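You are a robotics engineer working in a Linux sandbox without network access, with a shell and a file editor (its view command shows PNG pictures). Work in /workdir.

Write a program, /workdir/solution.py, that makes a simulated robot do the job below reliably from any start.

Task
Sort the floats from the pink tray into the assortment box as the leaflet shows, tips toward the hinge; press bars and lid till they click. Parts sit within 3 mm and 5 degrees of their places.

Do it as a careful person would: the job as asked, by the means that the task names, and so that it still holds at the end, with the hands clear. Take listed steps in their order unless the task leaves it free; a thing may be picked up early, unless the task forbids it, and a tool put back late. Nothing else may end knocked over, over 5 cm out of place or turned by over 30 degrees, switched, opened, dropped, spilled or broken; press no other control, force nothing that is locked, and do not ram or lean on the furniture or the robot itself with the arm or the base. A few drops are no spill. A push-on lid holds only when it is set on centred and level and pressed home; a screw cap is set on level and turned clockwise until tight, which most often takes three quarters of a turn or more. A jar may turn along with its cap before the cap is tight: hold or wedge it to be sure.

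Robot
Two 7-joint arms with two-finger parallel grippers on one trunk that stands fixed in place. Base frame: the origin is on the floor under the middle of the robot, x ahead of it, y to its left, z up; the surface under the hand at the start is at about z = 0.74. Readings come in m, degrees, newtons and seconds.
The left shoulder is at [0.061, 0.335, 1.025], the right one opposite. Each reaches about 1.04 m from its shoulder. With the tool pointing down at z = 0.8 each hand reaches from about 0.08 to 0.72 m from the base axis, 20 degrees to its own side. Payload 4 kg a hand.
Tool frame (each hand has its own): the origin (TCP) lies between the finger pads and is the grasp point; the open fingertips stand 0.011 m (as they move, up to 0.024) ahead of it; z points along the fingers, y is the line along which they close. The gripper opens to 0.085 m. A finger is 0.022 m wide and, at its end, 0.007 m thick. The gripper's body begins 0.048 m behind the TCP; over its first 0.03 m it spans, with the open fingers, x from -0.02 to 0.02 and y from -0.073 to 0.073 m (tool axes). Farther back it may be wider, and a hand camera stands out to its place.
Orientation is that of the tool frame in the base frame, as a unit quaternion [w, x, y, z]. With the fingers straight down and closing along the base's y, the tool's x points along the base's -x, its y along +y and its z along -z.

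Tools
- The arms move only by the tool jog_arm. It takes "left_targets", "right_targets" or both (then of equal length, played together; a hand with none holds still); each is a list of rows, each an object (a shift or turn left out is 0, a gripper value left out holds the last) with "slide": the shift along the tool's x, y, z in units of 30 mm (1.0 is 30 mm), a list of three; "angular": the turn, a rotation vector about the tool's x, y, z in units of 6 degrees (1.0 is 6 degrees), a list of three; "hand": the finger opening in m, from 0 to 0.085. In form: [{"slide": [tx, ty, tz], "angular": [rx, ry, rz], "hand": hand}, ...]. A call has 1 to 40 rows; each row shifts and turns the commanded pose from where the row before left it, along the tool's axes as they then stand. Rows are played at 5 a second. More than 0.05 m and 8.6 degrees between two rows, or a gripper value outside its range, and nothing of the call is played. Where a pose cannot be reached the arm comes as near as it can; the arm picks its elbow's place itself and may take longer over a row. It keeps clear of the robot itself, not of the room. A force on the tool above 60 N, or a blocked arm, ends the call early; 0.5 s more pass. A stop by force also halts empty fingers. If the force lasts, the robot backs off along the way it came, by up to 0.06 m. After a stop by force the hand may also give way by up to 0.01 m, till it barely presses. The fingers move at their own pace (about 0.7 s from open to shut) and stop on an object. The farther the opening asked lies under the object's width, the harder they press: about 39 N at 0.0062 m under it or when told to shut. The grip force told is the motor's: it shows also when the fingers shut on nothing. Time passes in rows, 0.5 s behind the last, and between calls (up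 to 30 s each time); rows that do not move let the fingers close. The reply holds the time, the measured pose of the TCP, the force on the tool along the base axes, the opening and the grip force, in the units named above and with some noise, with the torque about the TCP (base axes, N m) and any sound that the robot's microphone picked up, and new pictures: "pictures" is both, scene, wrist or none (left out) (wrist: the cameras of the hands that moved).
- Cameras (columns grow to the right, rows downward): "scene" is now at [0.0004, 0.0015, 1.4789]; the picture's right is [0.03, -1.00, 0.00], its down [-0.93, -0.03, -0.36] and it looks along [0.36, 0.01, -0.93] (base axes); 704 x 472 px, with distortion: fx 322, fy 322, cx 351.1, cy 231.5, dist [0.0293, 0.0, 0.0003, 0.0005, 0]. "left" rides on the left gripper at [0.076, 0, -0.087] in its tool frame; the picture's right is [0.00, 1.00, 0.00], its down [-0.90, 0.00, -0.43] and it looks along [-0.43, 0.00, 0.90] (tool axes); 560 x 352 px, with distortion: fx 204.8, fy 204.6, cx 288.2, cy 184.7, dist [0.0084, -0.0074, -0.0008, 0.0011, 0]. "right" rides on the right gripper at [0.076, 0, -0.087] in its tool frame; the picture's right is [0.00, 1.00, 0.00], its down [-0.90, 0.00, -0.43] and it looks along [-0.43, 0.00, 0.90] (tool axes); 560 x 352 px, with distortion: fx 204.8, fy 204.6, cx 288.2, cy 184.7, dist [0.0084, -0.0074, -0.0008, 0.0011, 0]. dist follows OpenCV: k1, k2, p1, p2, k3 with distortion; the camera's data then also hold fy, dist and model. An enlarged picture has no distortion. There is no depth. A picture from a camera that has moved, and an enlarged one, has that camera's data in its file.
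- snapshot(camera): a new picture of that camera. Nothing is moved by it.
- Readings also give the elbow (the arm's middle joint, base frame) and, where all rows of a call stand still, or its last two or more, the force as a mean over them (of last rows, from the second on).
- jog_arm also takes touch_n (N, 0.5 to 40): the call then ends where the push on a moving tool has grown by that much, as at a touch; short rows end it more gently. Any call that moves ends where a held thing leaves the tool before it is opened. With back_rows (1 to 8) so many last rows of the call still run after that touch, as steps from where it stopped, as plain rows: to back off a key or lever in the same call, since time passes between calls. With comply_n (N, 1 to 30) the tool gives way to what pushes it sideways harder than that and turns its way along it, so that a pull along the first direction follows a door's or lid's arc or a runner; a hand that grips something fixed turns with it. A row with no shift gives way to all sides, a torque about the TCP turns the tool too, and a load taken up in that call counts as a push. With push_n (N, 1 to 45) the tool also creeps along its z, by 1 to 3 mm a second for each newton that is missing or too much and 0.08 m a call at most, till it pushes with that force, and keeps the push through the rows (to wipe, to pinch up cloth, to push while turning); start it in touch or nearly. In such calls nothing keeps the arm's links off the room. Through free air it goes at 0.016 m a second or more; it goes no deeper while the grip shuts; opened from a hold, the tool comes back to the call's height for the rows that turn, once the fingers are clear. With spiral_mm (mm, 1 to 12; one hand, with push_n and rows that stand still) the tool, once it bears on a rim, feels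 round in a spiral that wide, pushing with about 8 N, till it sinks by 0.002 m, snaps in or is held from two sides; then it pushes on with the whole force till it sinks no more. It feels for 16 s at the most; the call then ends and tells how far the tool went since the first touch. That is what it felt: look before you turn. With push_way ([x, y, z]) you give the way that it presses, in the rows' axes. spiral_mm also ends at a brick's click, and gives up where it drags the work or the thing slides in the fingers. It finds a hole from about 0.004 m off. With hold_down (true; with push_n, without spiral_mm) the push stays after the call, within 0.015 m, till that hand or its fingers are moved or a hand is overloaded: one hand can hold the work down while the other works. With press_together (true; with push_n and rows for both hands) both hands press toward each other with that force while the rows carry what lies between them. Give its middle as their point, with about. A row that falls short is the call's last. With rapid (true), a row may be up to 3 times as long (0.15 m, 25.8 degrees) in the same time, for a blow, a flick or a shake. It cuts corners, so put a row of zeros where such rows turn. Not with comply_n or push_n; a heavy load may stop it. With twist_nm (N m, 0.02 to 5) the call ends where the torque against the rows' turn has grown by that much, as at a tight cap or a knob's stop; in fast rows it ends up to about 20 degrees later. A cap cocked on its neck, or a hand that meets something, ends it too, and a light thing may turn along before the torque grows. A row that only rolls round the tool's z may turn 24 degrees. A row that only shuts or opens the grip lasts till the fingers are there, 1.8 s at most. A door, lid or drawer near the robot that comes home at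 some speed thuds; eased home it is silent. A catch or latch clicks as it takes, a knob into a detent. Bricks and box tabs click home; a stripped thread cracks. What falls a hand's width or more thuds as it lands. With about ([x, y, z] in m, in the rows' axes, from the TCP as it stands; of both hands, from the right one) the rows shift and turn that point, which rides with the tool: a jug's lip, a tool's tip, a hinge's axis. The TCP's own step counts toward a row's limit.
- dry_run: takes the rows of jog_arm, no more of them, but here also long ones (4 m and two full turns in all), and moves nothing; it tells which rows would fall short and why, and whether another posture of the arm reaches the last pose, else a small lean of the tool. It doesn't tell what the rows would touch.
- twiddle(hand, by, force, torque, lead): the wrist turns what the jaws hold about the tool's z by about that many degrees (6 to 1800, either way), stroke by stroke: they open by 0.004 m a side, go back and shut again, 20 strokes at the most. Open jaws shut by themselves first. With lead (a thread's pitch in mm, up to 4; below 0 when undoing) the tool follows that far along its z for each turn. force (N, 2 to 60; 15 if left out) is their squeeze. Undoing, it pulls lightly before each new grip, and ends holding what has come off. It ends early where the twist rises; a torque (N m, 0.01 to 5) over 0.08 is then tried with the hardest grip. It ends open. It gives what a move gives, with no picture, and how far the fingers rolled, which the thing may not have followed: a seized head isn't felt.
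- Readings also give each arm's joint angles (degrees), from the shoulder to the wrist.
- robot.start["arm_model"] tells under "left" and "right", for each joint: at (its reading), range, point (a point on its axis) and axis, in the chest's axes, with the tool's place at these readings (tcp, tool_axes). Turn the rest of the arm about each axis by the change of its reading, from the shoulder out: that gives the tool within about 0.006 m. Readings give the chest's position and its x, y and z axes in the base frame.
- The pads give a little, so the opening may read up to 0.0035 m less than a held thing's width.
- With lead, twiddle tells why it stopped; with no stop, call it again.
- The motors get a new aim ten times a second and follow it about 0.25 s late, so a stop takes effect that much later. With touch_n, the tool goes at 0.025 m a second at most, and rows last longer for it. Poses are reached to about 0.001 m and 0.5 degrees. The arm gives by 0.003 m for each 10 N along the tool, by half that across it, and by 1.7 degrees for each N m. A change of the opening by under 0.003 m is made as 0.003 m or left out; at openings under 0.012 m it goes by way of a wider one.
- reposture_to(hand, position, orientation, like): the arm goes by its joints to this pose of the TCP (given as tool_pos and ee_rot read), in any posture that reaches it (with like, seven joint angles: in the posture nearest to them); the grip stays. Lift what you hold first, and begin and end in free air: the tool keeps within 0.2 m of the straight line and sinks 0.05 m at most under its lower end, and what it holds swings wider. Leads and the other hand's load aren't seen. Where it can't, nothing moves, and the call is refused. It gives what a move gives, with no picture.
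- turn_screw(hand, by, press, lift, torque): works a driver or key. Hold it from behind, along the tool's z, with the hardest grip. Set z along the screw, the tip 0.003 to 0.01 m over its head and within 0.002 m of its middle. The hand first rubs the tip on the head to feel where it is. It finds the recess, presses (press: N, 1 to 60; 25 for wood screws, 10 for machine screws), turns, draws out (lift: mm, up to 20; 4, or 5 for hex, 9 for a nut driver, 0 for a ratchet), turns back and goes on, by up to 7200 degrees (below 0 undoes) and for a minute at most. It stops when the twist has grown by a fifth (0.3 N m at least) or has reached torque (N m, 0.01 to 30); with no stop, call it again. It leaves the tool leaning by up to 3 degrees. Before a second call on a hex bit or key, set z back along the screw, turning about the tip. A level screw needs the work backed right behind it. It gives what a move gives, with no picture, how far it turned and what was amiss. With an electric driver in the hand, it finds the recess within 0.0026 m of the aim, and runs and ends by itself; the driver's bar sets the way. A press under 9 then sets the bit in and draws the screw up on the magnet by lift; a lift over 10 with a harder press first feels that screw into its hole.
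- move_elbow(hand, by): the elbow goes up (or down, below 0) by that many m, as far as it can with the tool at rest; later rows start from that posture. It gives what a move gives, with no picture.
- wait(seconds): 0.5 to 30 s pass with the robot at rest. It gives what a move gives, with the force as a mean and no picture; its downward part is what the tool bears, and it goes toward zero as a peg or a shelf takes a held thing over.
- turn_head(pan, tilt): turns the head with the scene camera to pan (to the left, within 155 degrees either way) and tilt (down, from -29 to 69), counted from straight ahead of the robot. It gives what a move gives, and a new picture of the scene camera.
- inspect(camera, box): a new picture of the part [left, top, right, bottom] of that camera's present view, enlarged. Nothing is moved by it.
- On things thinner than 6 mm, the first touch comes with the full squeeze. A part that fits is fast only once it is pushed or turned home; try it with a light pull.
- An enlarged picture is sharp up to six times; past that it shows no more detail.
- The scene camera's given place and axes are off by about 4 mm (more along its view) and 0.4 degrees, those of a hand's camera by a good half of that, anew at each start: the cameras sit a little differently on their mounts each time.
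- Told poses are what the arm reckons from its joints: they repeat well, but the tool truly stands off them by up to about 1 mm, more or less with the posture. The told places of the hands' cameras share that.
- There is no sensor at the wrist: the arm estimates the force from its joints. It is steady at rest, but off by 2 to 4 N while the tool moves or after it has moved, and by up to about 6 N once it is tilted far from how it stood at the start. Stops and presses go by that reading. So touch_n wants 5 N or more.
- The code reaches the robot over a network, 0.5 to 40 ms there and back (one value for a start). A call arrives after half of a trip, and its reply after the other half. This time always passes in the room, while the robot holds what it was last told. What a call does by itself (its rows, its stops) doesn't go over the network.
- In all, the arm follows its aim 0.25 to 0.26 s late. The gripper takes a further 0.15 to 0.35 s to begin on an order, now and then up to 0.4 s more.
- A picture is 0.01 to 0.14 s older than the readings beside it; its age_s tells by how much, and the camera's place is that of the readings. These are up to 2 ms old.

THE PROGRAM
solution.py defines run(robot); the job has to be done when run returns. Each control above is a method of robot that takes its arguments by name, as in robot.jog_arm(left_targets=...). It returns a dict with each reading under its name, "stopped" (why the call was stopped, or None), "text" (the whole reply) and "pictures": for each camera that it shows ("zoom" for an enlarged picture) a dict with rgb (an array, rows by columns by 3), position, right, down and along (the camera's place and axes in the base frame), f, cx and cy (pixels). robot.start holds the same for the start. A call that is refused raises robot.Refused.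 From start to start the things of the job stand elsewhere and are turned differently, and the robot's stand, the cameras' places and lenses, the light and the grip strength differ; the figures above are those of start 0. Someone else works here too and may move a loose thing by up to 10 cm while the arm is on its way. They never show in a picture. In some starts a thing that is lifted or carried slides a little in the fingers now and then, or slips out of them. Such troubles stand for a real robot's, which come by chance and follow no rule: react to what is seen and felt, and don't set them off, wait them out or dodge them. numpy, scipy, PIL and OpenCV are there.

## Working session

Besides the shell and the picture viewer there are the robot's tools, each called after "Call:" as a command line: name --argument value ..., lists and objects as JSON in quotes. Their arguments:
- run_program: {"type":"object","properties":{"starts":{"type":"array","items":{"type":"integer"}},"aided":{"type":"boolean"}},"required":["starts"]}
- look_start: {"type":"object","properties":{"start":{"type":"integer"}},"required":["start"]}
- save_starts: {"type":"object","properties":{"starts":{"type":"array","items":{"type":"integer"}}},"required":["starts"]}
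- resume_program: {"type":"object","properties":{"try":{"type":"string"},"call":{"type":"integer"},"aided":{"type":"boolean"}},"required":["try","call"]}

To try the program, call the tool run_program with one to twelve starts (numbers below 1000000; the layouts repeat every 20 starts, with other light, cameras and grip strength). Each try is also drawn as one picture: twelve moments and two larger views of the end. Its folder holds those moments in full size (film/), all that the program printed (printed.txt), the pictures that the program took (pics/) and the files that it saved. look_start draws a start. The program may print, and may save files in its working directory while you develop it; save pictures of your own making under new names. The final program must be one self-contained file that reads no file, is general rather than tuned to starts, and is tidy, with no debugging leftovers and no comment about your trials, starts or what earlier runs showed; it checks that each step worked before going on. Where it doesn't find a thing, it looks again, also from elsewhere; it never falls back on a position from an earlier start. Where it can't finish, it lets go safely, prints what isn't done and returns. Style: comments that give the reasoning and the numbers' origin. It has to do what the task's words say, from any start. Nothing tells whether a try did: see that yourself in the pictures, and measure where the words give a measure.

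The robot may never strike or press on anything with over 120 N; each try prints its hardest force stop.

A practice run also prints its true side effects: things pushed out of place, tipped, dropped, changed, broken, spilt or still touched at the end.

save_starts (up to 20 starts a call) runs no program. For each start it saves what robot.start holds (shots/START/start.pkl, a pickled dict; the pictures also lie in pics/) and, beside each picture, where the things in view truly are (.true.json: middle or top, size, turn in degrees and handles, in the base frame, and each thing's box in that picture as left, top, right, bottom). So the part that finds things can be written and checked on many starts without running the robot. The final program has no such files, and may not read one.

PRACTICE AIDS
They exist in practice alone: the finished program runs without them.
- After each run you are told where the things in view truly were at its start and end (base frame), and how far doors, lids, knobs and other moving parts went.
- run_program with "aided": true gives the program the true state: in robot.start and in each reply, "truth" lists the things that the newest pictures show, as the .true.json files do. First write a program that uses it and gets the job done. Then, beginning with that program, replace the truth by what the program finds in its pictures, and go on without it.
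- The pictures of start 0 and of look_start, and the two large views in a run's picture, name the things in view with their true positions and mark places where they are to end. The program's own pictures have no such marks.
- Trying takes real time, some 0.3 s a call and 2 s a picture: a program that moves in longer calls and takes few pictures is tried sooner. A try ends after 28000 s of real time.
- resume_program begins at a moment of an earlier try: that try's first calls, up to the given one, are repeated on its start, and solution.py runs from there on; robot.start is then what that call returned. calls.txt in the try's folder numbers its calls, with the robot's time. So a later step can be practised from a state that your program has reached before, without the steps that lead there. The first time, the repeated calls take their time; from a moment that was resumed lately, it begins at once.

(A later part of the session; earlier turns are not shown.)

```bash
cd /workdir; wc -l src/*.py; cat src/60_job.py
```

```text
   87 src/10_geometry.py
   62 src/20_view.py
  135 src/30_fit.py
   85 src/35_colour.py
  249 src/40_parts.py
   94 src/45_box.py
  235 src/50_arm.py
  208 src/55_grasp.py
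  623 src/60_job.py
 1778 total


# ---------------------------------------------------------------- getting about and looking

class Worker:
    """Both arms and the head: moves that keep clear of the bench, and the looks that fill it in."""

    def __init__(self, robot):
        self.robot, self.bench = robot, Bench()
        self.arms = self.left, self.right = Arm(robot, "left"), Arm(robot, "right")
        self.arm = self.right  # the one at work; the other is parked
        self.skew = np.zeros(3)  # from where the scene camera shows things to where the hands find them
        self.gains = np.ones(3)  # the scene camera's white balance

    def other(self, arm):
        return self.right if arm is self.left else self.left

    def arm_for(self, part, point):
        """Floats are the left arm's and blocks the right one's, unless they lie beyond the box."""
        divide = self.bench.box.p[1] + (-0.13 if part in FLOATS else 0.13)
        return self.left if point[1] > divide else self.right

    def travel(self, arm, goal, opening=None):
        """Draws back along the fingers, crosses at the lowest clear height and goes in along the fingers."""
        arm.straighten()
        width = max(arm.width, opening or 0)
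        load = corners(0.011, width / 2, [0.024])
        if arm.part:
            load = np.r_[load, arm.held(corners(*arm.part.half[:2], (-arm.part.half[2], arm.part.half[2])))]
        points = self.bench.obstacles()
        points = np.r_[points, points[points[:, 2] > TABLE + 0.09] + 0.02 * Z]  # lid and tub are crossed at speed
        lowest = TABLE + 0.05 + load[:, 2].max() if self.bench.box else TABLE + 0.25
        end = None
        for height in np.linspace(lowest, TABLE + 0.25, 10):
            start, above = (pose.backed(max(0, (pose.p[2] - height) / pose.R[2, 2])) for pose in (arm.aim, goal))
            end = above if end is None or arm.reaches(above) else end
            spin = arm.spin_to(start, end)
            near = points[points[:, 2] > height - 0.08]
            if all(min(clearance(pose, width, near, load)) > 8 * MM for pose in arm.line(start, end, 0.015, spin)):
                break
        if norm(start.p - arm.aim.p) > 2 * MM:
            arm.follow(arm.line(arm.aim, start, 0.03))
        # The doubled row keeps the lagging arm from cutting the corner.
        arm.follow(arm.line(arm.aim, end, spin=spin) + [end] + arm.line(end, goal, 0.025), opening)
        arm.settle(goal)
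        if opening is not None and abs(arm.width - opening) > 1.5 * MM:
            arm.grip(opening)

    def park(self, arm):
        if norm(arm.pose.p - arm.parking.p) > 0.01:
            self.travel(arm, arm.parking)

    def go(self, arm, goal, opening=None):
        self.park(self.other(arm))
        self.arm = arm
        self.travel(arm, goal, opening)

    def peer(self, arm, target, half, height):
        """A view of the patch round target, by the hand from about that height; target's x is the camera's side."""
        points = self.bench.obstacles()
        for rise, lean, turn in product((0, 0.05, 0.1), (0, -20, 20), (0, 180, 90, -90)):
            # The picture ends 15 degrees ahead of the camera, and the fingers begin 29 degrees behind it.
            front, rear = np.tan(np.radians([15, 29])) * (height + rise - MOUNT.p[2]) - half[turn % 180 > 0]
            ahead = max(-front, rear) - MOUNT.p[0]
            pose = level(target.p, target.yaw + turn).turned(lean * Y) @ Pose((ahead, 0, height + rise), DOWN)
            sight = np.linspace((pose @ MOUNT).p, target.p, 30)[:-5, None]
            hidden = any(norm(tall - sight).min() < 0.02 for tall in self.bench.tall) and not rise
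            if not hidden and min(clearance(pose, arm.width, points)) > 0.012 and arm.reaches(pose):
                self.go(arm, pose)
                return arm.look(target(corners(*half)))
        raise Trouble(f"no hand can look at {target.p.round(2)}")

    def calibrate(self, arm):
        """Measures the camera's mount at the parking place, turning the hand till the background suits."""
        results = []
        for turn in (0, 40, 80, 120):
            self.travel(arm, arm.parking.turned(-arm.sign * turn * Z), WIDE)
            results.append(arm.calibrate())
            if results[-1][0] > 0.95:
                break
        share, mount = max(results, key=lambda result: result[0])
        if share > 0.75:
            arm.mount = mount

    def overviews(self):
        """Views of the whole table, each with the patch it shows: three by the head, then by the hands."""
        for arm in self.arms:
            self.park(arm)
        scene, views = View(self.robot.turn_head(pan=0, tilt=60)["pictures"]["scene"]), []
        for y in (0.04, 0.38, -0.3):
            centre, half = np.array([0.49, y, TABLE]), (0.3, 0.29)
            window = scene.window(centre + corners(*half), scene.pose)
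            view = View(self.robot.inspect(camera="scene", box=window)["pictures"]["zoom"], self.gains)
            view.pose = view.pose.moved(self.skew)
            views.append((view, centre, half))
        self.bench.board = find_board(*views[-1]) or self.bench.board
        yield views
        for y, x in product((0.04, 0.26, 0.48, -0.18, -0.4), (0.38, 0.6)):
            centre, half = np.array([x, y, TABLE]), (0.19, 0.19)
            yield [(self.peer(self.left if y > 0 else self.right, Pose(centre), half, 0.3), centre, half)]

    def find_box(self):
        """Finds the box, and with it the tray, the board, the tub and the loose dividers and bars."""
        bench = self.bench
        for views in self.overviews():
            boxes = [fit_box(patch[0], rough) for patch in views for rough in spot_box(*patch)]
            if boxes and best(boxes).score > 1.5:
                break
        else:
            raise Trouble("the box is nowhere to be seen")
        rough = best(boxes).pose
        bench.note_box(rough)
        if len(views) > 1 and views[0][0].shows(rough(FLOOR_GRID)).all():
            self.gains *= views[0][0].balance(rough(FLOOR_GRID), FLOOR_TINT)
        self.view_box(self.right, search=False)
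        shift = bench.box.p - rough.p
        self.skew = self.skew + shift
        for view, centre, half in views:
            view.pose = view.pose.moved(shift)
            bench.tray = find_tray(view, centre, half) or bench.tray
            bench.note(find_blocks(view, centre, half), centre, 0)
        bench.board = find_board(*views[-1])
        # The tub stands behind the parts on the right; the box and the floor are pale too, so they are left out.
        bench.tall = find_tall(views[-1][0], bench.box.at_height(TABLE).p + (0.25, -0.36, 0), (0.2, 0.2))

    def view_box(self, arm, x=0, search=True):
        """Measures the box from over its front half at x, where neither fingers nor dividers hide anything."""
        bench = self.bench
        for height in (0.13, 0.25):
            self.go(arm, bench.box @ level((x, 0.05, height + 0.1 * (arm.part in (LONG, SHORT))), -90) @ Pose(R=DOWN))
            view = arm.look(bench.box(corners(height, 0.75 * height)))
            found = fit_box(view, bench.box)
            if found.score < 1.5:
                roughs = spot_box(view, bench.box.at_height(TABLE).p, (0.25, 0.25))
                found = best([found] + [fit_box(view, rough) for rough in roughs])
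            # One label confirms that it stands where it stood; a new place takes two.
            if found.score > (0.7 if norm(found.pose.p - bench.box.p) < 8 * MM else 1.5):
                bench.note_box(found.pose)
                arm.gains *= view.balance(bench.box(FLOOR_GRID), FLOOR_TINT)
                return view
        if not search:
            raise Trouble("the box is not where it seemed to be")
        self.find_box()
        return self.view_box(arm, x, search=False)

    def view_tray(self):
        """Measures the tray from its side away from the box, looking under the lid; returns the floats seen."""
        bench, overviews = self.bench, self.overviews()
        for _ in range(14):
            if bench.tray:
                centre, half = bench.tray.at_height(TABLE).p, (0.17, 0.17)
                view = self.peer(self.left, level(centre, 90), half, 0.27)
                bench.tray = find_tray(view, centre, (0.3, 0.3))
                if bench.tray and norm((bench.tray.p - centre)[:2]) < 0.025:
                    return bench.note(find_floats(view, centre, half), centre, 0.16)
            else:
                bench.tray = next(filter(None, (find_tray(*patch) for patch in next(overviews, []))), None)
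        raise Trouble("the tray is nowhere to be seen")


# ---------------------------------------------------------------- the job

# Offsets in the box's frame that are tried in turn where a part catches; the notches have 1 mm of play.
OFFSETS = [rot(turn * Z) @ (-size * MM * Y)
           for size, first in ((0.7, 0), (1, 45), (1.4, 0)) for turn in range(first, 360, 90)]


class Job(Worker):
    """The leaflet's steps, each with its check and another attempt if that fails."""

    def __init__(self, robot):
        super().__init__(robot)
        self.tries = Counter()
        self.tray_home, self.lid_swung = None, False

    def work(self):
        for arm in self.arms:
            self.persist(self.calibrate, arm)
        self.persist(self.find_box)
        self.persist(self.view_box, self.left)  # for its camera's white balance
        while self.bench.lid_open:
            while self.bench.todo:
                self.persist(self.install, self.bench.todo[0])
            self.persist(self.close_lid)
        self.persist(self.return_tray)

    def persist(self, step, *arguments):
        """Repeats a step until it works; each step has so many attempts over the whole job."""
        while self.tries[step, arguments] < 10:
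            self.tries[step, arguments] += 1
            try:
                return step(*arguments)
            except (Trouble, self.robot.Refused, ValueError) as trouble:  # the last from a degenerate fit
                print(f"Trying again: {trouble}.")
        raise Trouble("a step keeps failing")

    def retire(self, arm):
        if arm.part:
            self.put_back(arm)
        self.park(arm)

    def finish(self):
        """Puts back whatever is still held, clears the hands and tells what isn't done."""
        for arm in (self.arm, self.other(self.arm)):
            try:
                self.persist(self.retire, arm)
            except Trouble as trouble:
                print(f"The {arm.side} hand could not be cleared: {trouble}.")
        left = [place.part.name for place in self.bench.todo] + ["lid"] * self.bench.lid_open
        print("Not done: " + ", ".join(left) if left else "The box is filled and shut.")

    # ---- the tray

    def clear_tray(self):
        """Draws the tray out from under or beside the open lid until the hand has room over every float.

        Returns whether it had to.
        """
        bench = self.bench
        for draws in range(3):
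            floats = [thing for thing in self.view_tray() if within(bench.tray, TRAY_HALF, thing.pose.p)]
            self.tray_home = self.tray_home or bench.tray
            away = bench.tray.R[:, 1] * np.sign(bench.tray.R[:, 1] @ (bench.tray.p - bench.box.p))
            hands, lid = [thing.pose @ grasps(thing.part)[0].tool for thing in floats], bench.box(LID_POINTS)
            # Beyond 0.17 m from its first place the tray would overhang the table's edge.
            room, shift = 0.15 - (bench.tray.p - self.tray_home.p) @ away, 0
            while shift < room and any(min(clearance(hand.moved(shift * away), 0.03, lid)) < 0 for hand in hands):
                shift += 0.01
            if shift == 0:
                break
            self.draw_tray((shift + 0.02) * away)
        return draws > 0

    def draw_tray(self, shift):
        """Draws the tray sideways with the spread fingers just inside its leading wall."""
        bench, opening = self.bench, 0.075
        ahead = level(bench.tray.p, heading(shift)).at_height(TRAY_FLOOR + 3 * MM)
        points = bench.obstacles()
        spots = [pointing_at(ahead @ level((0.107, y, 0), turn), opening)
                 for y in (0, 0.012, -0.012, 0.024, -0.024) for turn in (0, 180)]
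        tool = max(spots, key=lambda spot: min(4 * MM, *clearance(spot, opening, points)))
        self.go(self.left, tool.backed(HOVER), opening)
        self.left.feel(tool, 3 * MM)
        if self.left.pose.p[2] < tool.p[2] + 4 * MM:
            self.left.feel(self.left.aim.moved(shift), 2 * MM, 15)  # slowly, or the floats would roll
            bench.tray = bench.tray.moved((self.left.pose.p - tool.p) * (1, 1, 0))
        self.left.move(self.left.aim.moved(0.05 * Z - 4 * MM * unit(shift)), 0.01)

    def return_tray(self):
        """Draws the tray back to its first place, or as near as it goes without touching the box."""
        bench = self.bench
        if norm(bench.tray.p - self.tray_home.p) < 0.015:
            return
        for _ in range(3):
            self.view_tray()
            axis = bench.tray.R[:, 1]
            shift = axis * ((self.tray_home.p - bench.tray.p) @ axis)
            rim = bench.box(wall(corners(*BOX_HALF), [0]))
            while norm(shift) > 0.01 and any(within(bench.tray.moved(shift), TRAY_HALF + 0.012, p) for p in rim):
                shift -= 4 * MM * unit(shift)
            if norm(shift) < 0.015:
                return
            self.draw_tray(shift)
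        raise Trouble("the tray is not back in its place")

    # ---- fetching a part

    def searches(self, part):
        """Ever wider looks for a part; after each the bench knows more."""
        bench = self.bench
        yield
        if part in FLOATS:
            self.clear_tray()
            yield
        for views in self.overviews():
            for view, centre, half in views:
                bench.note((find_floats if part in FLOATS else find_blocks)(view, centre, half), centre, 0)
            yield

    def locate(self, place):
        """A loose part for this place as seen from near by: the arm over it, the sighting and the view."""
        bench, part = self.bench, place.part

        def doubts(thing):
            return sum(norm(thing.pose.p - point) < 0.02 for point in bench.doubts)

        def effort(thing):
            """Strays in the box come first, since they are in the way; then the easiest to take."""
            if within(bench.box, BOX_HALF, thing.pose.p):
                return doubts(thing), 0, norm(thing.pose.p - bench.box(place.pose.p))
            grasp = bench.plan_grasp(self.arm_for(part, thing.pose.p), thing)
            return doubts(thing), 1, (grasp.cost if grasp else 99) - 10 * thing.score

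        # The more often a sighting has come to nothing, the wider the look before it is tried again.
< truncated lines 306-348 >
..._of(thing):
            # Fingertips that end at its widest line stay off its neighbours and off the cradle's ribs.
            tool = tool.backed(part.bite - part.radius)
            arm.grip(2 * (part.radius + SNUG))
        if arm.feel(tool, 3 * MM) or not grasp.firm:
            # A fingertip that stands on something beside the part may get past closer in,
            # and leaning pads that shut in one go would flick the part away.
            arm.follow([arm.aim.backed(2 * MM)])
            arm.grip(2 * (part.half[1] + SNUG))
            if arm.feel(tool, 1.5 * MM) and not part.flat:
                arm.follow([arm.aim.backed(0.5 * MM)])
        try:
            arm.take(part, thing.pose)
        except Trouble:
            bench.snags.append(tool(fingertip(0) * Z))
            bench.loose.append(thing)
            raise
        bench.doubts.pop()
        return arm, thing, grasp

    def drag(self, arm, thing):
        """Draws a hemmed-in part into the open. The fingertips cling to it better than what it lies on."""
        if plan := self.bench.plan_drag(arm, thing):
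            tool, shift = plan
            self.go(arm, tool.backed(HOVER), 0)
            if arm.feel(tool.backed(-5 * MM)) and arm.pose.p[2] < tool.p[2] + 6 * MM:
                # A float rolls out from under the fingertips, so it gets a short stroke that eases off.
                rolls = thing.part in FLOATS
                shift = 0.02 * unit(shift) + 3 * MM * Z if rolls else shift
                pressing = {} if rolls else {"push_n": 6, "comply_n": 15}
                arm.follow(arm.line(arm.aim, arm.aim.moved(shift), 4 * MM), **pressing)
                arm.rebase()
            arm.move(arm.aim.backed(HOVER), 8 * MM)
            self.bench.note([thing._replace(pose=thing.pose.moved(shift))], thing.pose.p, 0.01)

    def put_back(self, arm):
        """Lays the held part down in the open, where it can be taken well."""
        spot = self.bench.plan_rest(arm)
        tool = spot @ arm.taken.inv()
        self.go(arm, tool.moved(HOVER * Z))
        self.feel_down(arm, tool)
        self.bench.loose.append(Thing(arm.part, spot, 1))
        arm.let_go()

    def hand_over(self, giver):
        """Rights a fallen part: the hands lean toward each other, and the other one takes it by its top."""
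        bench, taker, fallen = self.bench, self.other(giver), giver.part
        part = next(block for block in (LONG, SHORT, BAR) if block.fallen is fallen)
        view = self.measure_load(giver)
        held = giver.held.turned(-90 * fallen.top_side(view, view.tool @ giver.held) * X)
        grasp = max(grasps(part)[:2], key=lambda grasp: norm((held @ grasp.tool).p))
        # The part's top faces the taker's side, 45 degrees up, and the giver's fingers are square to it.
        top, fingers = unit(Z + taker.sign * Y), -unit(Z + giver.sign * Y)
        side = fingers * np.sign(held.R[2, 1])
        points = bench.obstacles()
        for z, y, x in product((0.11, 0.17, 0.24), (-0.2, -0.1, 0), (0.05, 0, 0.1)):
            meeting = Pose((bench.box.p[0] + x, y, TABLE + z), np.c_[np.cross(side, top), side, top])
            give, take = meeting @ held.inv(), meeting @ grasp.tool
            if (giver.reaches(give, give.backed(0.05)) and taker.reaches(take, take.backed(0.05))
                    and min(clearance(give, 0.04, points, held(part.surface)) + clearance(take, 0.04, points)) > 0.015):
                break
        self.go(giver, give)
        self.travel(taker, take.backed(0.05), grasp.opening + 8 * MM)
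        self.arm = taker
        taker.feel(take, 4 * MM)
        taker.take(part, meeting)
        giver.let_go()
        self.go(taker, level(bench.box(0.13 * Z), taker.pose.yaw) @ Pose(R=DOWN))
        return taker

    def measure_load(self, arm):
        """Measures how the part sits in the fingers, as it may have slid or swung between the pads."""
        part = arm.part
        view = arm.look((arm.pose @ arm.held)(corners(part.half[0] + 0.015, 0.02, (-part.half[2], part.half[2]))))
        arm.held = view.tool.inv() @ part.fit_held(view, view.tool @ arm.held).pose
        return view

    # ---- setting it in place

    def install(self, place):
        bench, part, arm = self.bench, place.part, self.left if self.left.part else self.right
        if not arm.part and self.tries[self.install, (place,)] > 1:
            self.check_box(place, strays=True)
            if bench.todo[:1] != [place]:
                return
        if not arm.part:
            arm, thing, grasp = self.pick(place)
            if cradle := bench.cradle_of(thing):
                self.set_straight(arm, cradle)
                return self.check_box(cradle)
            arm.move(arm.aim.backed(HOVER) if part in FLOATS else arm.aim.moved(HOVER * Z), 8 * MM)
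            if not grasp.firm:
                return self.put_back(arm)
            if thing.part is part and not within(bench.box, BOX_HALF + 0.02, thing.pose.p):
                bench.vacated.append(thing)
        if arm.part is not part:
            arm = self.hand_over(arm)
        self.insert(arm, place)
        if part in FLOATS:
            return self.check_box(place)
        (self.snap_bar if part is BAR else self.seat_divider)(arm, place)
        bench.done.append(place)
        if part is BAR:
            self.check_box(place)

    def set_straight(self, arm, place):
        """Shifts a float within its cradle, without lifting it, as a bar may lie over it."""
        self.measure_load(arm)
        goal = self.bench.box @ self.bench.plan_seat(arm, place) @ arm.held.inv()
        arm.feel(goal.at_height(arm.pose.p[2] + 0.3 * MM), MM, 10)
        arm.trim(goal)
        arm.let_go()

    def insert(self, arm, place):
        """Lowers the held part into its place and lets go once it is felt to be all the way down."""
        bench, seat = self.bench, self.bench.plan_seat(arm, place)
        # The part hovers with its underside 15 mm over the rim, and is aimed finely just over its guides.
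        above = RIM + 0.015 - (seat.p[2] - place.part.half[2])
        stretch = above - 0.011 if place.part in (LONG, SHORT) else 0.012
        for last in (False, True):
            self.go(arm, (bench.box @ seat @ arm.held.inv()).moved(above * Z))
            # Box and load are measured from this one spot, so that the errors of arm and camera cancel.
            # Little of the labels shows from here, which serves only if the box is about where it was.
            found = fit_box(arm.look(bench.box(LABELS[:, None] + corners(0.035, 0.015)).reshape(-1, 3)), bench.box)
            if found.score > 0.3 and norm(found.pose(LABELS) - bench.box(LABELS)).max() < 3.5 * MM:
                bench.box = found.pose
                break
            if not last:
                self.view_box(arm)
        if bench.shaken:
            self.put_back(arm)
            raise Trouble("the box has been moved")
        self.measure_load(arm)
        goal = bench.box @ seat @ arm.held.inv()
        arm.move(goal.moved(above * Z), 5 * MM)
        if not arm.feel(goal.moved(stretch * Z), 4 * MM):
            arm.trim(goal)
        if not self.feel_down(arm, goal):
            # Catching may have swung it in the fingers, so it is taken afresh.
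            arm.move(arm.aim.at_height(goal.p[2] + above + 0.02), 8 * MM)
            self.put_back(arm)
            raise Trouble(f"the {place.part.name} does not go down into its place")
        arm.let_go()

    def feel_down(self, arm, goal):
        """Where the part catches, tries a little to each side, and goes on from where it got deeper."""
        aim, lowest = goal, np.inf
        while True:
            touched = arm.feel(aim.moved(-0.5 * MM * Z), 1.5 * MM)
            height = arm.pose.p[2] - goal.p[2]
            # Fingertips on a cradle's ribs stop it up to 3 mm high; a bar on its pins' tops stands 7 mm high.
            if height < 4.5 * MM or not touched:
                return True
            if height < lowest - 3 * MM:
                lowest, centre, offsets = height, aim, list(OFFSETS)
            if not offsets:
                return False
            aim = centre.moved(self.bench.box.R @ offsets.pop(0))
            lifted = aim.moved((height + 2.5 * MM) * Z)
            arm.follow([arm.aim.moved(2.5 * MM * Z), lifted, lifted])
            arm.trim(lifted)

    def press(self, arm, spot, highest, forces):
        """Presses on spot with shut fingertips, harder and harder until something clicks.

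        Returns whether it did, and how far above spot the fingertips ended. What is met higher than
        highest is not in its place, and is not pressed.
        """
        tool = pointing_at(spot)
        self.go(arm, tool.backed(highest + 0.015), 0)
        arm.heard = ""
        # The force is only estimated and may jump in free air, so an early touch has to be felt twice.
        if any(arm.feel(tool.backed(-5 * MM)) and arm.pose.p[2] - tool.p[2] < highest for _ in range(2)):
            for force in forces:
                if not arm.clicked:
                    arm.jog([{}] * 6, push_n=force)
        height = arm.pose.p[2] - tool.p[2]
        arm.move(arm.aim.moved(0.03 * Z), 6 * MM)
        return arm.clicked, height

    def top_of(self, arm, place):
        """The middle of a placed part's top, turned as the hand now is."""
        return level(self.bench.box(place.pose(place.part.half * Z)), arm.pose.yaw)

    def seat_divider(self, arm, place):
        _, height = self.press(arm, self.top_of(arm, place), 0.012, [12])
        if abs(height) > 2.5 * MM:
            raise Trouble(f"the {place.part.name} is not down in its slots")

    def snap_bar(self, arm, place):
        early = arm.clicked
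        clicked, height = self.press(arm, self.top_of(arm, place), 3.5 * MM, (15, 28, 38, 45))
        if not (early or clicked) and not -2.5 * MM < height < 0.5 * MM:
            self.bench.loose.append(Thing(BAR, self.bench.box @ place.pose, 1))
            raise Trouble("the keeper bar has not snapped onto its pins")

    def check_box(self, newest, strays=False):
        """Checks the newest part's side of the box, and after a mishap the other side too."""
        side = 1 if newest.pose.p[0] > 0 else -1
        self.check_side(side, newest, strays)
        if self.bench.shaken or strays:
            self.bench.shaken = False
            self.check_side(-side, newest, strays)

    def check_side(self, side, newest, strays):
        """Looks whether the floats on one side lie in their places, and if need be for strays.

        The view is from over that side, since a float's slope would else pass for a turn.
        """
        bench = self.bench
        view = self.view_box(self.arm, side * SECTIONS[1, 0])
        for place in [place for place in CRADLES if place in bench.done + [newest] and place.pose.p[0] * side > 0]:
            seat = bench.box @ place.pose
            found = place.part.fit([view], seat, (2, 1.5, 0, 0, 0, 4))
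            error = seat.inv() @ found.pose
            # It may yet roll to either side of its cradle, and a tilted float veers like a cone as it does.
            rolls = np.array([-0.8 * MM, 0.8 * MM, error.p[1]]) - error.p[1]
            yaw = np.abs(error.yaw + bench.creep_ahead(place.part) + place.part.tilt * rolls / place.part.radius).max()
            # The task allows 3 mm and 5 degrees, of which the picture takes half a degree; 2 mm back, its butt
            # lies on the end stop. A margin is kept, unless setting it straight does not help.
            leeway = max(0.8 if place in bench.done else 0.7, self.tries[self.install, (place,)] / 6)
            off = max(norm(error.p) / (3 * MM), -error.p[0] / (2 * MM), (yaw + 0.5) / 5)
            good = bool(found.score > 0.45 and off < leeway)
            bench.done = [other for other in bench.done if other is not place] + [place] * good
            strays = strays or not (good or self.arm.part is place.part)
        if strays:
            centre = bench.box.at_height(TABLE).p
            bench.note(find_floats(view, centre, (0.13, 0.13)) + find_blocks(view, centre, (0.15, 0.15)), centre, 0)

    # ---- the lid

    def lid_way(self, x, turn, first_lean):
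        """Tool poses and openings that swing the lid's free edge down between the parted fingers.

        The hinge has no friction: the rear finger lifts the lid, the gap is narrow where it tips over,
        and the front finger lowers it. The lifting pad rises faster than the edge, as its friction would
        else jam the lid and drag the box. The hand leans forward at the end, to keep the rear finger off it.
        """
        poses, openings = [], []
        for angle in np.arange(LID_OPEN, 7, -2.5):
            opening, shift, depth, lean = (np.interp(angle, (10, 50, 75, 100, 125, 135), values) for values in (
                (50, 40, 26, 26, 44, 50), (20, 15, 8, -8, -17, -20), (14, 14, 16, 16, 23, 27),
                (20, 15, first_lean, first_lean, first_lean, first_lean)))
            edge = Pose(lid_pose(angle)((x, -LID_LENGTH, 3 * MM)), rot(lean * X))
            poses.append(pointing_at(self.bench.box @ edge @ level((0, shift * MM, -depth * MM), turn), opening * MM))
            openings.append(opening * MM)
        return poses, openings

    def close_lid(self):
        bench = self.bench
        ways = []
        for lean, arm, x, turn in product((0, 6, 12), (self.arm, self.other(self.arm)), (0.05, -0.05), (0, 180)):
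            poses, _ = self.lid_way(x, turn, lean)
            if arm.reaches(poses[0].backed(0.07), *poses[::10]):
                ways.append((lean, arm, x, turn))
        if not ways:
            raise Trouble("the lid's edge is out of reach")
        lean, arm, x, turn = ways[(self.tries[self.close_lid, ()] - 1) % len(ways)]
        self.view_box(arm)
        if bench.shaken and not self.lid_swung:
            self.check_box(PLACES[-1])
            if bench.todo:
                return
        poses, openings = self.lid_way(x, turn, lean)
        astride = poses[0].moved(8 * MM * bench.box.R[:, 1])
        self.go(arm, astride.backed(0.045), openings[0])
        if arm.feel(astride, 3 * MM):
            raise Trouble("the fingers did not go round the lid's edge")
        self.lid_swung = True
        arm.follow(poses, openings)
        arm.move(arm.aim.moved(-0.012 * bench.box.R[:, 1]), MM)
        arm.move(arm.aim.backed(0.03), 0.01)
        # The latch is in the middle of the front wall; the shut lid's top is 38 mm over the floor.
        clicked, height = self.press(arm, bench.box @ level((0, -0.076, 0.038), turn), 0.016, (12, 22, 32, 45))
        if not clicked and not -3 * MM < height < MM:
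            raise Trouble("the lid has not clicked shut")
        bench.lid_open = False


def run(robot):
    job = Job(robot)
    try:
        job.work()
    except Trouble as trouble:
        print(f"Giving up: {trouble}.")
    finally:
        job.finish()
```

```bash
cd /workdir; sed -i 's/product((0, 6, 12), (self.arm/product((0, 6, 12, 20), (self.arm/' src/60_job.py; grep -n "product((0, 6" src/60_job.py; awk 'length>120 {print FILENAME": "FNR}' src/*.py; sed -n 300,352p src/60_job.py; ./mk.sh dev/hook.py; cat mk.sh
```

```text
588:        for lean, arm, x, turn in product((0, 6, 12, 20), (self.arm, self.other(self.arm)), (0.05, -0.05), (0, 180)):
                # From its side its height and slope show; first from the side that turns the wrist less.
                outward = heading(rough.pose.p - arm.pivots[0])
                across = outward + wrap(rough.pose.yaw + 90 - outward, 180) + 180 * doubts(rough)
                view = self.peer(arm, level(rough.pose.p, across), (0.045, length), 0.13)
                centre, half = rough.pose.at_height(TABLE).p, (length + 0.03,) * 2
                seen = bench.note((find_floats if part in FLOATS else find_blocks)(view, centre, half), centre, 0.025)
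                if seen := [thing for thing in seen if thing.part.name == part.name]:
                    return arm, min(seen, key=lambda thing: norm(thing.pose.p - centre)), view
                bench.doubts.append(rough.pose.p)
        bench.misses[part.name] += 1
        raise Trouble(f"no loose {part.name} is to be seen")

    def pick(self, place):
        """Grips a loose part for this place where it lies; returns the arm, the sighting and the grasp."""
        bench = self.bench
        arm, thing, far = self.locate(place)
        part, grasp = thing.part, bench.plan_grasp(arm, thing)
        bench.doubts.append(thing.pose.p)
        if grasp is None:
            if not (part in FLOATS and bench.ground(thing.pose.p) == TRAY_FLOOR and self.clear_tray()):
                self.drag(arm, thing)
            raise Trouble(f"there was no room to take the {part.name}")
        self.go(arm, (thing.pose @ grasp.tool).backed(HOVER), grasp.opening)
        bench.loose.remove(thing)
        # A second look tells that it is still there and, together with the first, how high it lies.
        near = arm.look(thing.pose(corners(part.half[0] + 0.012, 0.025, (-part.half[2], part.half[2]))))
        pose = part.fit([far, near], thing.pose, (2, 2, 5 if part in FLOATS else 2, 0.2, 3, 3)).pose
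        if part in FLOATS:
            resting = part.lying(pose, bench.ground(pose.p))
            if abs(resting.p[2] - pose.p[2]) < 3.5 * MM:
                pose = resting
        thing = part.fit([near], pose, (0.5, 1, 0, 0, 0, 1))
        if thing.score < 0.85 * bench.sure(part) or not bench.is_loose(thing):
            raise Trouble(f"the {part.name} is no longer where it was")
        if part in FLOATS or abs(thing.pose.R[2, 1]) < 0.1:
            thing = thing._replace(pose=thing.pose.unrolled())
        tool = (thing.pose @ grasp.tool).backed(-7 * MM * part.flat)
        if bench.cradle_of(thing):
            # Fingertips that end at its widest line stay off its neighbours and off the cradle's ribs.
            tool = tool.backed(part.bite - part.radius)
            arm.grip(2 * (part.radius + SNUG))
        if arm.feel(tool, 3 * MM) or not grasp.firm:
            # A fingertip that stands on something beside the part may get past closer in,
            # and leaning pads that shut in one go would flick the part away.
            arm.follow([arm.aim.backed(2 * MM)])
            arm.grip(2 * (part.half[1] + SNUG))
            if arm.feel(tool, 1.5 * MM) and not part.flat:
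                arm.follow([arm.aim.backed(0.5 * MM)])
        try:
            arm.take(part, thing.pose)
        except Trouble:
            bench.snags.append(tool(fingertip(0) * Z))
            bench.loose.append(thing)
#!/bin/bash
# mk.sh [extra files]: build solution.py from src plus extras
cd /workdir; cat src/*.py > dev/lib.py; cat src/*.py "$@" > solution.py; python3 -m py_compile solution.py
```

```bash
cd /workdir; cat src/10_geometry.py src/20_view.py src/50_arm.py
```

```text
from collections import Counter, namedtuple
from contextlib import suppress
from functools import cache, partial
from itertools import product

import cv2
import numpy as np
from scipy.ndimage import gaussian_filter1d
from scipy.spatial.transform import Rotation

MM = 1e-3
X, Y, Z = np.eye(3)
TABLE = 0.74


# ---------------------------------------------------------------- poses

def rot(vector):
    """Rotation matrix of a rotation vector in degrees."""
    return cv2.Rodrigues(np.radians(np.asarray(vector, float)))[0]


def rotvec(matrix):
    return Rotation.from_matrix(matrix).as_rotvec(degrees=True)


def wrap(angle, period=360):
    return (angle + period / 2) % period - period / 2


def heading(vector):
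    return np.degrees(np.arctan2(vector[1], vector[0]))


def norm(vector):
    return np.linalg.norm(vector, axis=-1)


def unit(vector):
    return vector / norm(vector)[..., None]


class Pose:
    """A rigid transform. pose(points) maps points, a @ b chains two poses."""

    def __init__(self, p=(0, 0, 0), R=np.eye(3)):
        self.p, self.R = np.array(p, float), np.array(R, float)

    def __call__(self, points):
        return np.asarray(points) @ self.R.T + self.p

    def __matmul__(self, other):
        return Pose(self(other.p), self.R @ other.R)

    def inv(self):
        return Pose(-self.R.T @ self.p, self.R.T)

    def moved(self, shift):
        return Pose(self.p + shift, self.R)

    def at_height(self, z):
        return self.moved((z - self.p[2]) * Z)

    def turned(self, vector):
        """Turned about its own axes by a rotation vector in degrees."""
        return Pose(self.p, self.R @ rot(vector))

    def unrolled(self):
        """Turned about its x until its y is level."""
        across = unit(np.cross(Z, self.R[:, 0]))
        return Pose(self.p, np.c_[self.R[:, 0], across, np.cross(self.R[:, 0], across)])

    def backed(self, distance):
        """A tool pose drawn back along the fingers."""
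        return self.moved(-distance * self.R[:, 2])

    @property
    def yaw(self):
        return heading(self.R[:, 0])


def level(p, yaw):
    return Pose(p, rot(yaw * Z))


# Fingers down, the tool's x (the camera's side) along the x of the parent frame.
DOWN = rot(180 * X)


# ---------------------------------------------------------------- pictures

class View:
    """A picture with the pose and lens of its camera."""

    def __init__(self, picture, gains=1.0):
        u, _, v = np.linalg.svd(np.array([picture[k] for k in ("right", "down", "along")], float).T)
        self.pose = Pose(picture["position"], u @ v)
        self.rgb = np.float32(picture["rgb"])
        self.tone(gains)
        self.focal = np.array([picture["f"], picture.get("fy", picture["f"])])
        self.centre = np.array([picture["cx"], picture["cy"]]) - 0.5  # told from a pixel's corner
        self.size = np.array(self.rgb.shape[1::-1])

    def project(self, points, pose=None):
        """Pixels of base-frame points. Only enlarged pictures are measured: they have no distortion."""
        q = (pose or self.pose).inv()(points)
        return q[..., :2] / np.maximum(q[..., 2:], MM) * self.focal + self.centre

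    def shows(self, points):
        pixels = self.project(points)
        return ((pixels > 1) & (pixels < self.size - 2)).all(-1)

    def sample(self, points):
        """Colours where a grid of points appears; black outside the picture."""
        return self.at(self.project(points))

    def at(self, pixels):
        if not pixels.size:
            return np.zeros((*pixels.shape[:2], 3))
        return cv2.remap(self.rgb, np.clip(pixels, -9, 9999).astype(np.float32), None, cv2.INTER_LINEAR)

    def tone(self, gains):
        """Scales the colours, but not where they are burnt out: there they have no cast."""
        self.rgb *= gains ** (1 - (self.rgb / 255) ** 6)

    def balance(self, points, tint):
        """Takes out the colour cast, given the true tint of most of a grid of points; returns the gains."""
        gains = tint / np.median(unit(self.sample(points) + 1), (0, 1))
        gains = np.clip(gains / gains.mean(), 0.85, 1.15)
        self.tone(gains)
        return gains

    def window(self, points, pose):
        """The part of the picture that holds these points with the camera at pose."""
        pixels = self.project(points, pose)
        low = np.clip(pixels.min(0) - 3, 0, self.size - 40)
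        high = np.clip(pixels.max(0) + 3, low + 40, self.size)
        return [int(v) for v in (*low, *high)]


def corners(half_x, half_y, heights=(0,)):
    return np.array([(i * half_x, j * half_y, z) for z in heights for i, j in ((-1, -1), (1, -1), (1, 1), (-1, 1))])


def wall(outline, heights):
    """Points 4 mm apart round a closed outline, repeated at each of the heights above it."""
    ring = [np.linspace(a, b, int(norm(b - a) / (4 * MM)) + 1, endpoint=False)
            for a, b in zip(outline, np.roll(outline, -1, 0))]
    return np.concatenate([np.concatenate(ring) + z * Z for z in heights])


# ---------------------------------------------------------------- arms

class Trouble(Exception):
    """A step went wrong in a way that a fresh look and another attempt may mend."""


ROW_SHIFT, ROW_TURN, WIDE = 0.03, 6, 0.085
HOVER = 0.035  # fingertips this far above a part on the table clear the box's rim
# The hand camera's nominal place in the tool frame.
MOUNT = Pose(np.array([75.75, 0, -87]) * MM, rot([-19.99, -19.99, 88.36]))


class Arm:
    """One arm: absolute moves on top of jog_arm's relative rows, reach tests and its camera."""

    def __init__(self, robot, side):
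        self.robot, self.side, self.reply = robot, side, robot.start
        model = robot.start["arm_model"][side]
        chest = Pose(robot.start["chest position"], np.array(robot.start["chest axes"]).T)
        self.zero, self.limits = np.array(model["at"]), np.array(model["range"])
        self.pivots, self.axes = chest(model["point"]), np.array(model["axis"]) @ chest.R.T
        self.home = chest @ Pose(model["tcp"], np.array(model["tool_axes"]).T)
        self.lens = View(robot.start["pictures"][side])
        self.mount, self.gains, self.heard, self.stuck = MOUNT, np.ones(3), "", False
        self.aim = self.pose  # the commanded pose, from which rows count
        # The part in the fingers, and its pose in the tool frame: as last measured, and as it was taken.
        self.part = self.held = self.taken = None
        # Parked out to its side, the arm is clear of the scene camera's view and of the other arm. Nearer to
        # the shoulder the upper arm would stand upright, where it is free to swivel into odd postures.
        self.sign = 1 if side == "left" else -1
        self.parking = level((0.4, self.sign * 0.55, 1.06), -self.sign * 120) @ Pose(R=DOWN)

    def read(self, name):
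        return np.array(self.reply[f"{self.side}_{name}"], float)

    @property
    def pose(self):
        return Pose(self.read("tool_pos"), Rotation.from_quat(np.roll(self.read("ee_rot"), -1)).as_matrix())

    @property
    def joints(self):
        return self.read("joint angles")

    @property
    def width(self):
        return float(self.read("width"))

    @property
    def clicked(self):
        return "click" in self.heard or "snap" in self.heard

    def forward(self, joints):
        """Tool pose and Jacobian at these joint readings."""
        link, pivots, axes = Pose(), [], []
        for pivot, axis, turn in zip(self.pivots, self.axes, joints - self.zero):
            pivots.append(link(pivot))
            axes.append(link.R @ axis)
            R = rot(axis * turn)
            link = link @ Pose(pivot - R @ pivot, R)
        tool = link @ self.home
        return tool, np.vstack([np.cross(axes, tool.p - np.array(pivots)).T, np.array(axes).T])

    def posture(self, pose):
        """Joint angles that reach pose with the elbow straight up (third joint at 0), or None."""
        wrist = pose(self.home.inv()(self.pivots[5]))
        joints = np.array([heading(wrist - self.pivots[0]) * self.axes[0, 2], 40, 0, 80, 0, 60, 0.])
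        tool, jacobian = self.forward(joints)
        turn = tool.R.T @ pose.R
        joints[6] = heading([turn[0, 0] + turn[1, 1], turn[1, 0] - turn[0, 1]]) * (jacobian[3:, 6] @ tool.R[:, 2])
        for _ in range(30):
            tool, jacobian = self.forward(joints)
            error = np.r_[pose.p - tool.p, np.radians(rotvec(pose.R @ tool.R.T))]
            if np.abs(error).max() < 0.5 * MM:
                return wrap(joints)
            jacobian[:, 2] = 0
            step = np.degrees(np.linalg.solve(jacobian.T @ jacobian + 1e-4 * np.eye(7), jacobian.T @ error))
            joints += step * min(1, 25 / np.abs(step).max())
        return None

    def reaches(self, *poses):
        """Whether all poses leave the joints 2 degrees to spare.

        The last joint is left out: a small swing of the elbow bridges the 10 degrees it lacks of a turn.
        """
        low, high = self.limits[:6].T
        return all(joints is not None and np.all((low + 2 < joints[:6]) & (joints[:6] < high - 2))
                   for joints in map(self.posture, poses))

    def spin_to(self, start, goal):
        """The turn about the fingers (seen from above) from start to goal that keeps the last joint off its stops."""
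        turn = goal.R @ start.R.T
        short = heading([turn[0, 0] + turn[1, 1], turn[1, 0] - turn[0, 1]])
        here, there = self.posture(start), self.posture(goal)
        if there is None:
            return short
        here = self.joints if here is None else here
        now = self.joints[6] + wrap(here[6] - self.joints[6])
        swing = (there[0] - here[0]) * self.axes[0, 2]
        sign = -np.sign(self.axes[6] @ self.home.R[:, 2])

        def cost(spin):
            guess = now + sign * (spin - swing)
            return max(abs(guess + wrap(there[6] - guess)), 182) + abs(spin) / 1000

        return min((short, short - 360, short + 360), key=cost)

    @staticmethod
    def line(start, goal, step=0.04, spin=0):
        """Poses on the way from start to goal, at most step and 7.5 degrees apart (a row allows 8.6)."""
        rest = rotvec(goal.R @ rot(spin * Z) @ start.R.T)
        count = int(max(norm(goal.p - start.p) / step, (abs(spin) + norm(rest)) / 7.5)) + 1
        return [Pose(start.p + t * (goal.p - start.p), rot(t * rest) @ start.R @ rot(-t * spin * Z))
                for t in np.linspace(0, 1, count + 1)[1:]]

    def rebase(self):
        """Counts further rows from the measured pose. A turn within the arm's own accuracy is ignored."""
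        turned = norm(rotvec(self.aim.R.T @ self.pose.R)) > 0.7
        self.aim = self.pose if turned else Pose(self.pose.p, self.aim.R)

    def jog(self, rows, **options):
        """Plays rows; returns whether a touch ended them. Any other stop, or a lost load, is trouble."""
        self.reply = self.robot.jog_arm(**{f"{self.side}_targets": rows}, **options)
        self.heard += str(self.reply.get("heard") or "")
        for row in rows:
            slide, angular = (np.array(row.get(key, 0 * X)) for key in ("slide", "angular"))
            self.aim = self.aim @ Pose(slide * ROW_SHIFT, rot(angular * ROW_TURN))
        if self.reply["stopped"] or norm(self.pose.p - self.aim.p) > 5 * MM:
            self.rebase()
        if self.part and self.width < self.part.squeeze + 0.7 * MM:
            part, self.part = self.part, None
            raise Trouble(f"the {part.name} has slipped from the fingers")
        if self.reply["stopped"] and "touch_n" not in options:
            raise Trouble(f"the {self.side} arm was stopped: {self.reply['stopped']}")
        return bool(self.reply["stopped"])

    def follow(self, poses, opening=None, **options):
        """Plays the poses as rows; opening is one value or one for each."""
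        for first in range(0, len(poses), 40):
            if first and len(self.line(self.aim, poses[first], 0.044)) > 1:
                self.settle(poses[first - 1])
            way = [self.aim] + poses[first:first + 40]
            steps = [a.inv() @ b for a, b in zip(way, way[1:])]
            rows = [{"slide": (s.p / ROW_SHIFT).tolist(), "angular": (rotvec(s.R) / ROW_TURN).tolist()} for s in steps]
            if opening is not None:
                for row, value in zip(rows, np.broadcast_to(opening, len(poses))[first:]):
                    row["hand"] = float(value)
            if self.jog(rows, **options):
                return True
        return False

    def settle(self, goal):
        """Lets the arm come to rest at goal, and then makes up for what is missing, as after a push."""
        for attempt in range(3):
            if norm(self.pose.p - goal.p) > 1.5 * MM:
                if attempt:
                    self.rebase()
                self.follow(self.line(self.aim, goal) + [goal])
        if norm(self.pose.p - goal.p) > 3 * MM:
            self.stuck = True
            raise Trouble(f"the {self.side} arm does not reach {goal.p.round(2)}")

    def trim(self, goal):
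        """Aims finely over goal. Sticking joints jump when they let go, so only half the miss is added."""
        for _ in range(2):
            miss = (self.pose.p - goal.p) * (1, 1, 0)
            if norm(miss) > 0.45 * MM:
                self.aim = self.aim.moved(miss / 2)
                self.follow([goal.at_height(self.aim.p[2])] * 2)

    def move(self, goal, step=0.04):
        self.follow(self.line(self.aim, goal, step))
        self.settle(goal)

    def feel(self, goal, step=2 * MM, force=6):
        """Moves toward goal until something is touched. Short rows keep the late stop gentle."""
        way = unit(goal.p - self.aim.p + 1e-9)
        touched = self.follow(self.line(self.aim, goal, step), touch_n=force)
        self.aim = self.aim.moved(way * ((self.pose.p - self.aim.p) @ way))  # such a call ends a little short
        return touched

    def straighten(self):
        """Raises the elbow, which drifts sideways as the hand turns. A twisted arm starts afresh from parking."""
        if abs(self.joints[2]) > 30:
            with suppress(self.robot.Refused):
                self.reply = self.robot.move_elbow(hand=self.side, by=0.2)
        if abs(self.joints[2]) > 70 or self.stuck:
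            self.stuck, clear = False, self.aim.backed(0.05)
            self.follow(self.line(self.aim, clear) + self.line(clear, clear.at_height(self.parking.p[2])))
            with suppress(self.robot.Refused):
                self.reply = self.robot.reposture_to(
                    hand=self.side, position=self.parking.p.tolist(), like=self.posture(self.parking).tolist(),
                    orientation=np.roll(Rotation.from_matrix(self.parking.R).as_quat(), 1).tolist())
            self.aim = self.pose

    def grip(self, opening):
        with suppress(Trouble):  # a part that passes from one hand to the other is told as a stop
            self.jog([{"hand": float(opening)}])

    def take(self, part, pose):
        """Shuts the fingers on the part at pose; they draw it to their middle, and their gap must fit it."""
        self.grip(part.squeeze)
        self.jog([{}])
        if not max(part.squeeze + MM, 2 * part.half[1] - 4 * MM) < self.width < 2 * part.half[1] + 5 * MM:
            self.let_go()
            raise Trouble(f"the fingers have not caught the {part.name}")
        self.part, self.heard = part, ""
        self.held = self.taken = self.pose.inv() @ pose
        self.held.p[1] = 0

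    def let_go(self):
        """Opens just enough to free the load, so that the fingers stay off its neighbours, and draws back."""
        gap, self.part = (2 if self.part in FLOATS else 4) * MM, None
        self.grip(min(self.width + gap, WIDE))
        self.move(self.aim.backed(HOVER), 8 * MM)

    def look(self, points):
        """An enlarged picture of the points by this hand's camera; its tool is the tool's pose then."""
        window = self.lens.window(points, self.pose @ self.mount)
        view = View(self.robot.inspect(camera=self.side, box=window)["pictures"]["zoom"], self.gains)
        # The picture's axes are told more finely than the tool's quaternion.
        view.tool = Pose(self.pose.p, view.pose.R @ MOUNT.R.T)
        view.pose = view.tool @ self.mount
        return view

    def calibrate(self):
        """How well the wide open pads' outline (22 mm wide, 11 mm ahead) fits, and the camera's mount by it."""
        view = self.look(self.pose(corners(0.014, 0.056, (-0.03, 0.014))))
        edges = joined([segment(np.array(a) * MM + y * Y, np.array(b) * MM + y * Y, outward, 0.5 * MM)
                        for y in (-self.width / 2, self.width / 2)
                        for a, b, outward in (((-11, 0, -24), (-11, 0, 8), -X), ((-8, 0, 11), (8, 0, 11), Z))])
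        seen, [share] = fit_outline([view], view.tool, lambda *_: [(edges, darkness)],
                                    (3, 3, 3, 0.3, 0.3, 0.3), (5, 3, 1.5, 0.7, 0.4))
        return share, seen.inv() @ view.pose
```

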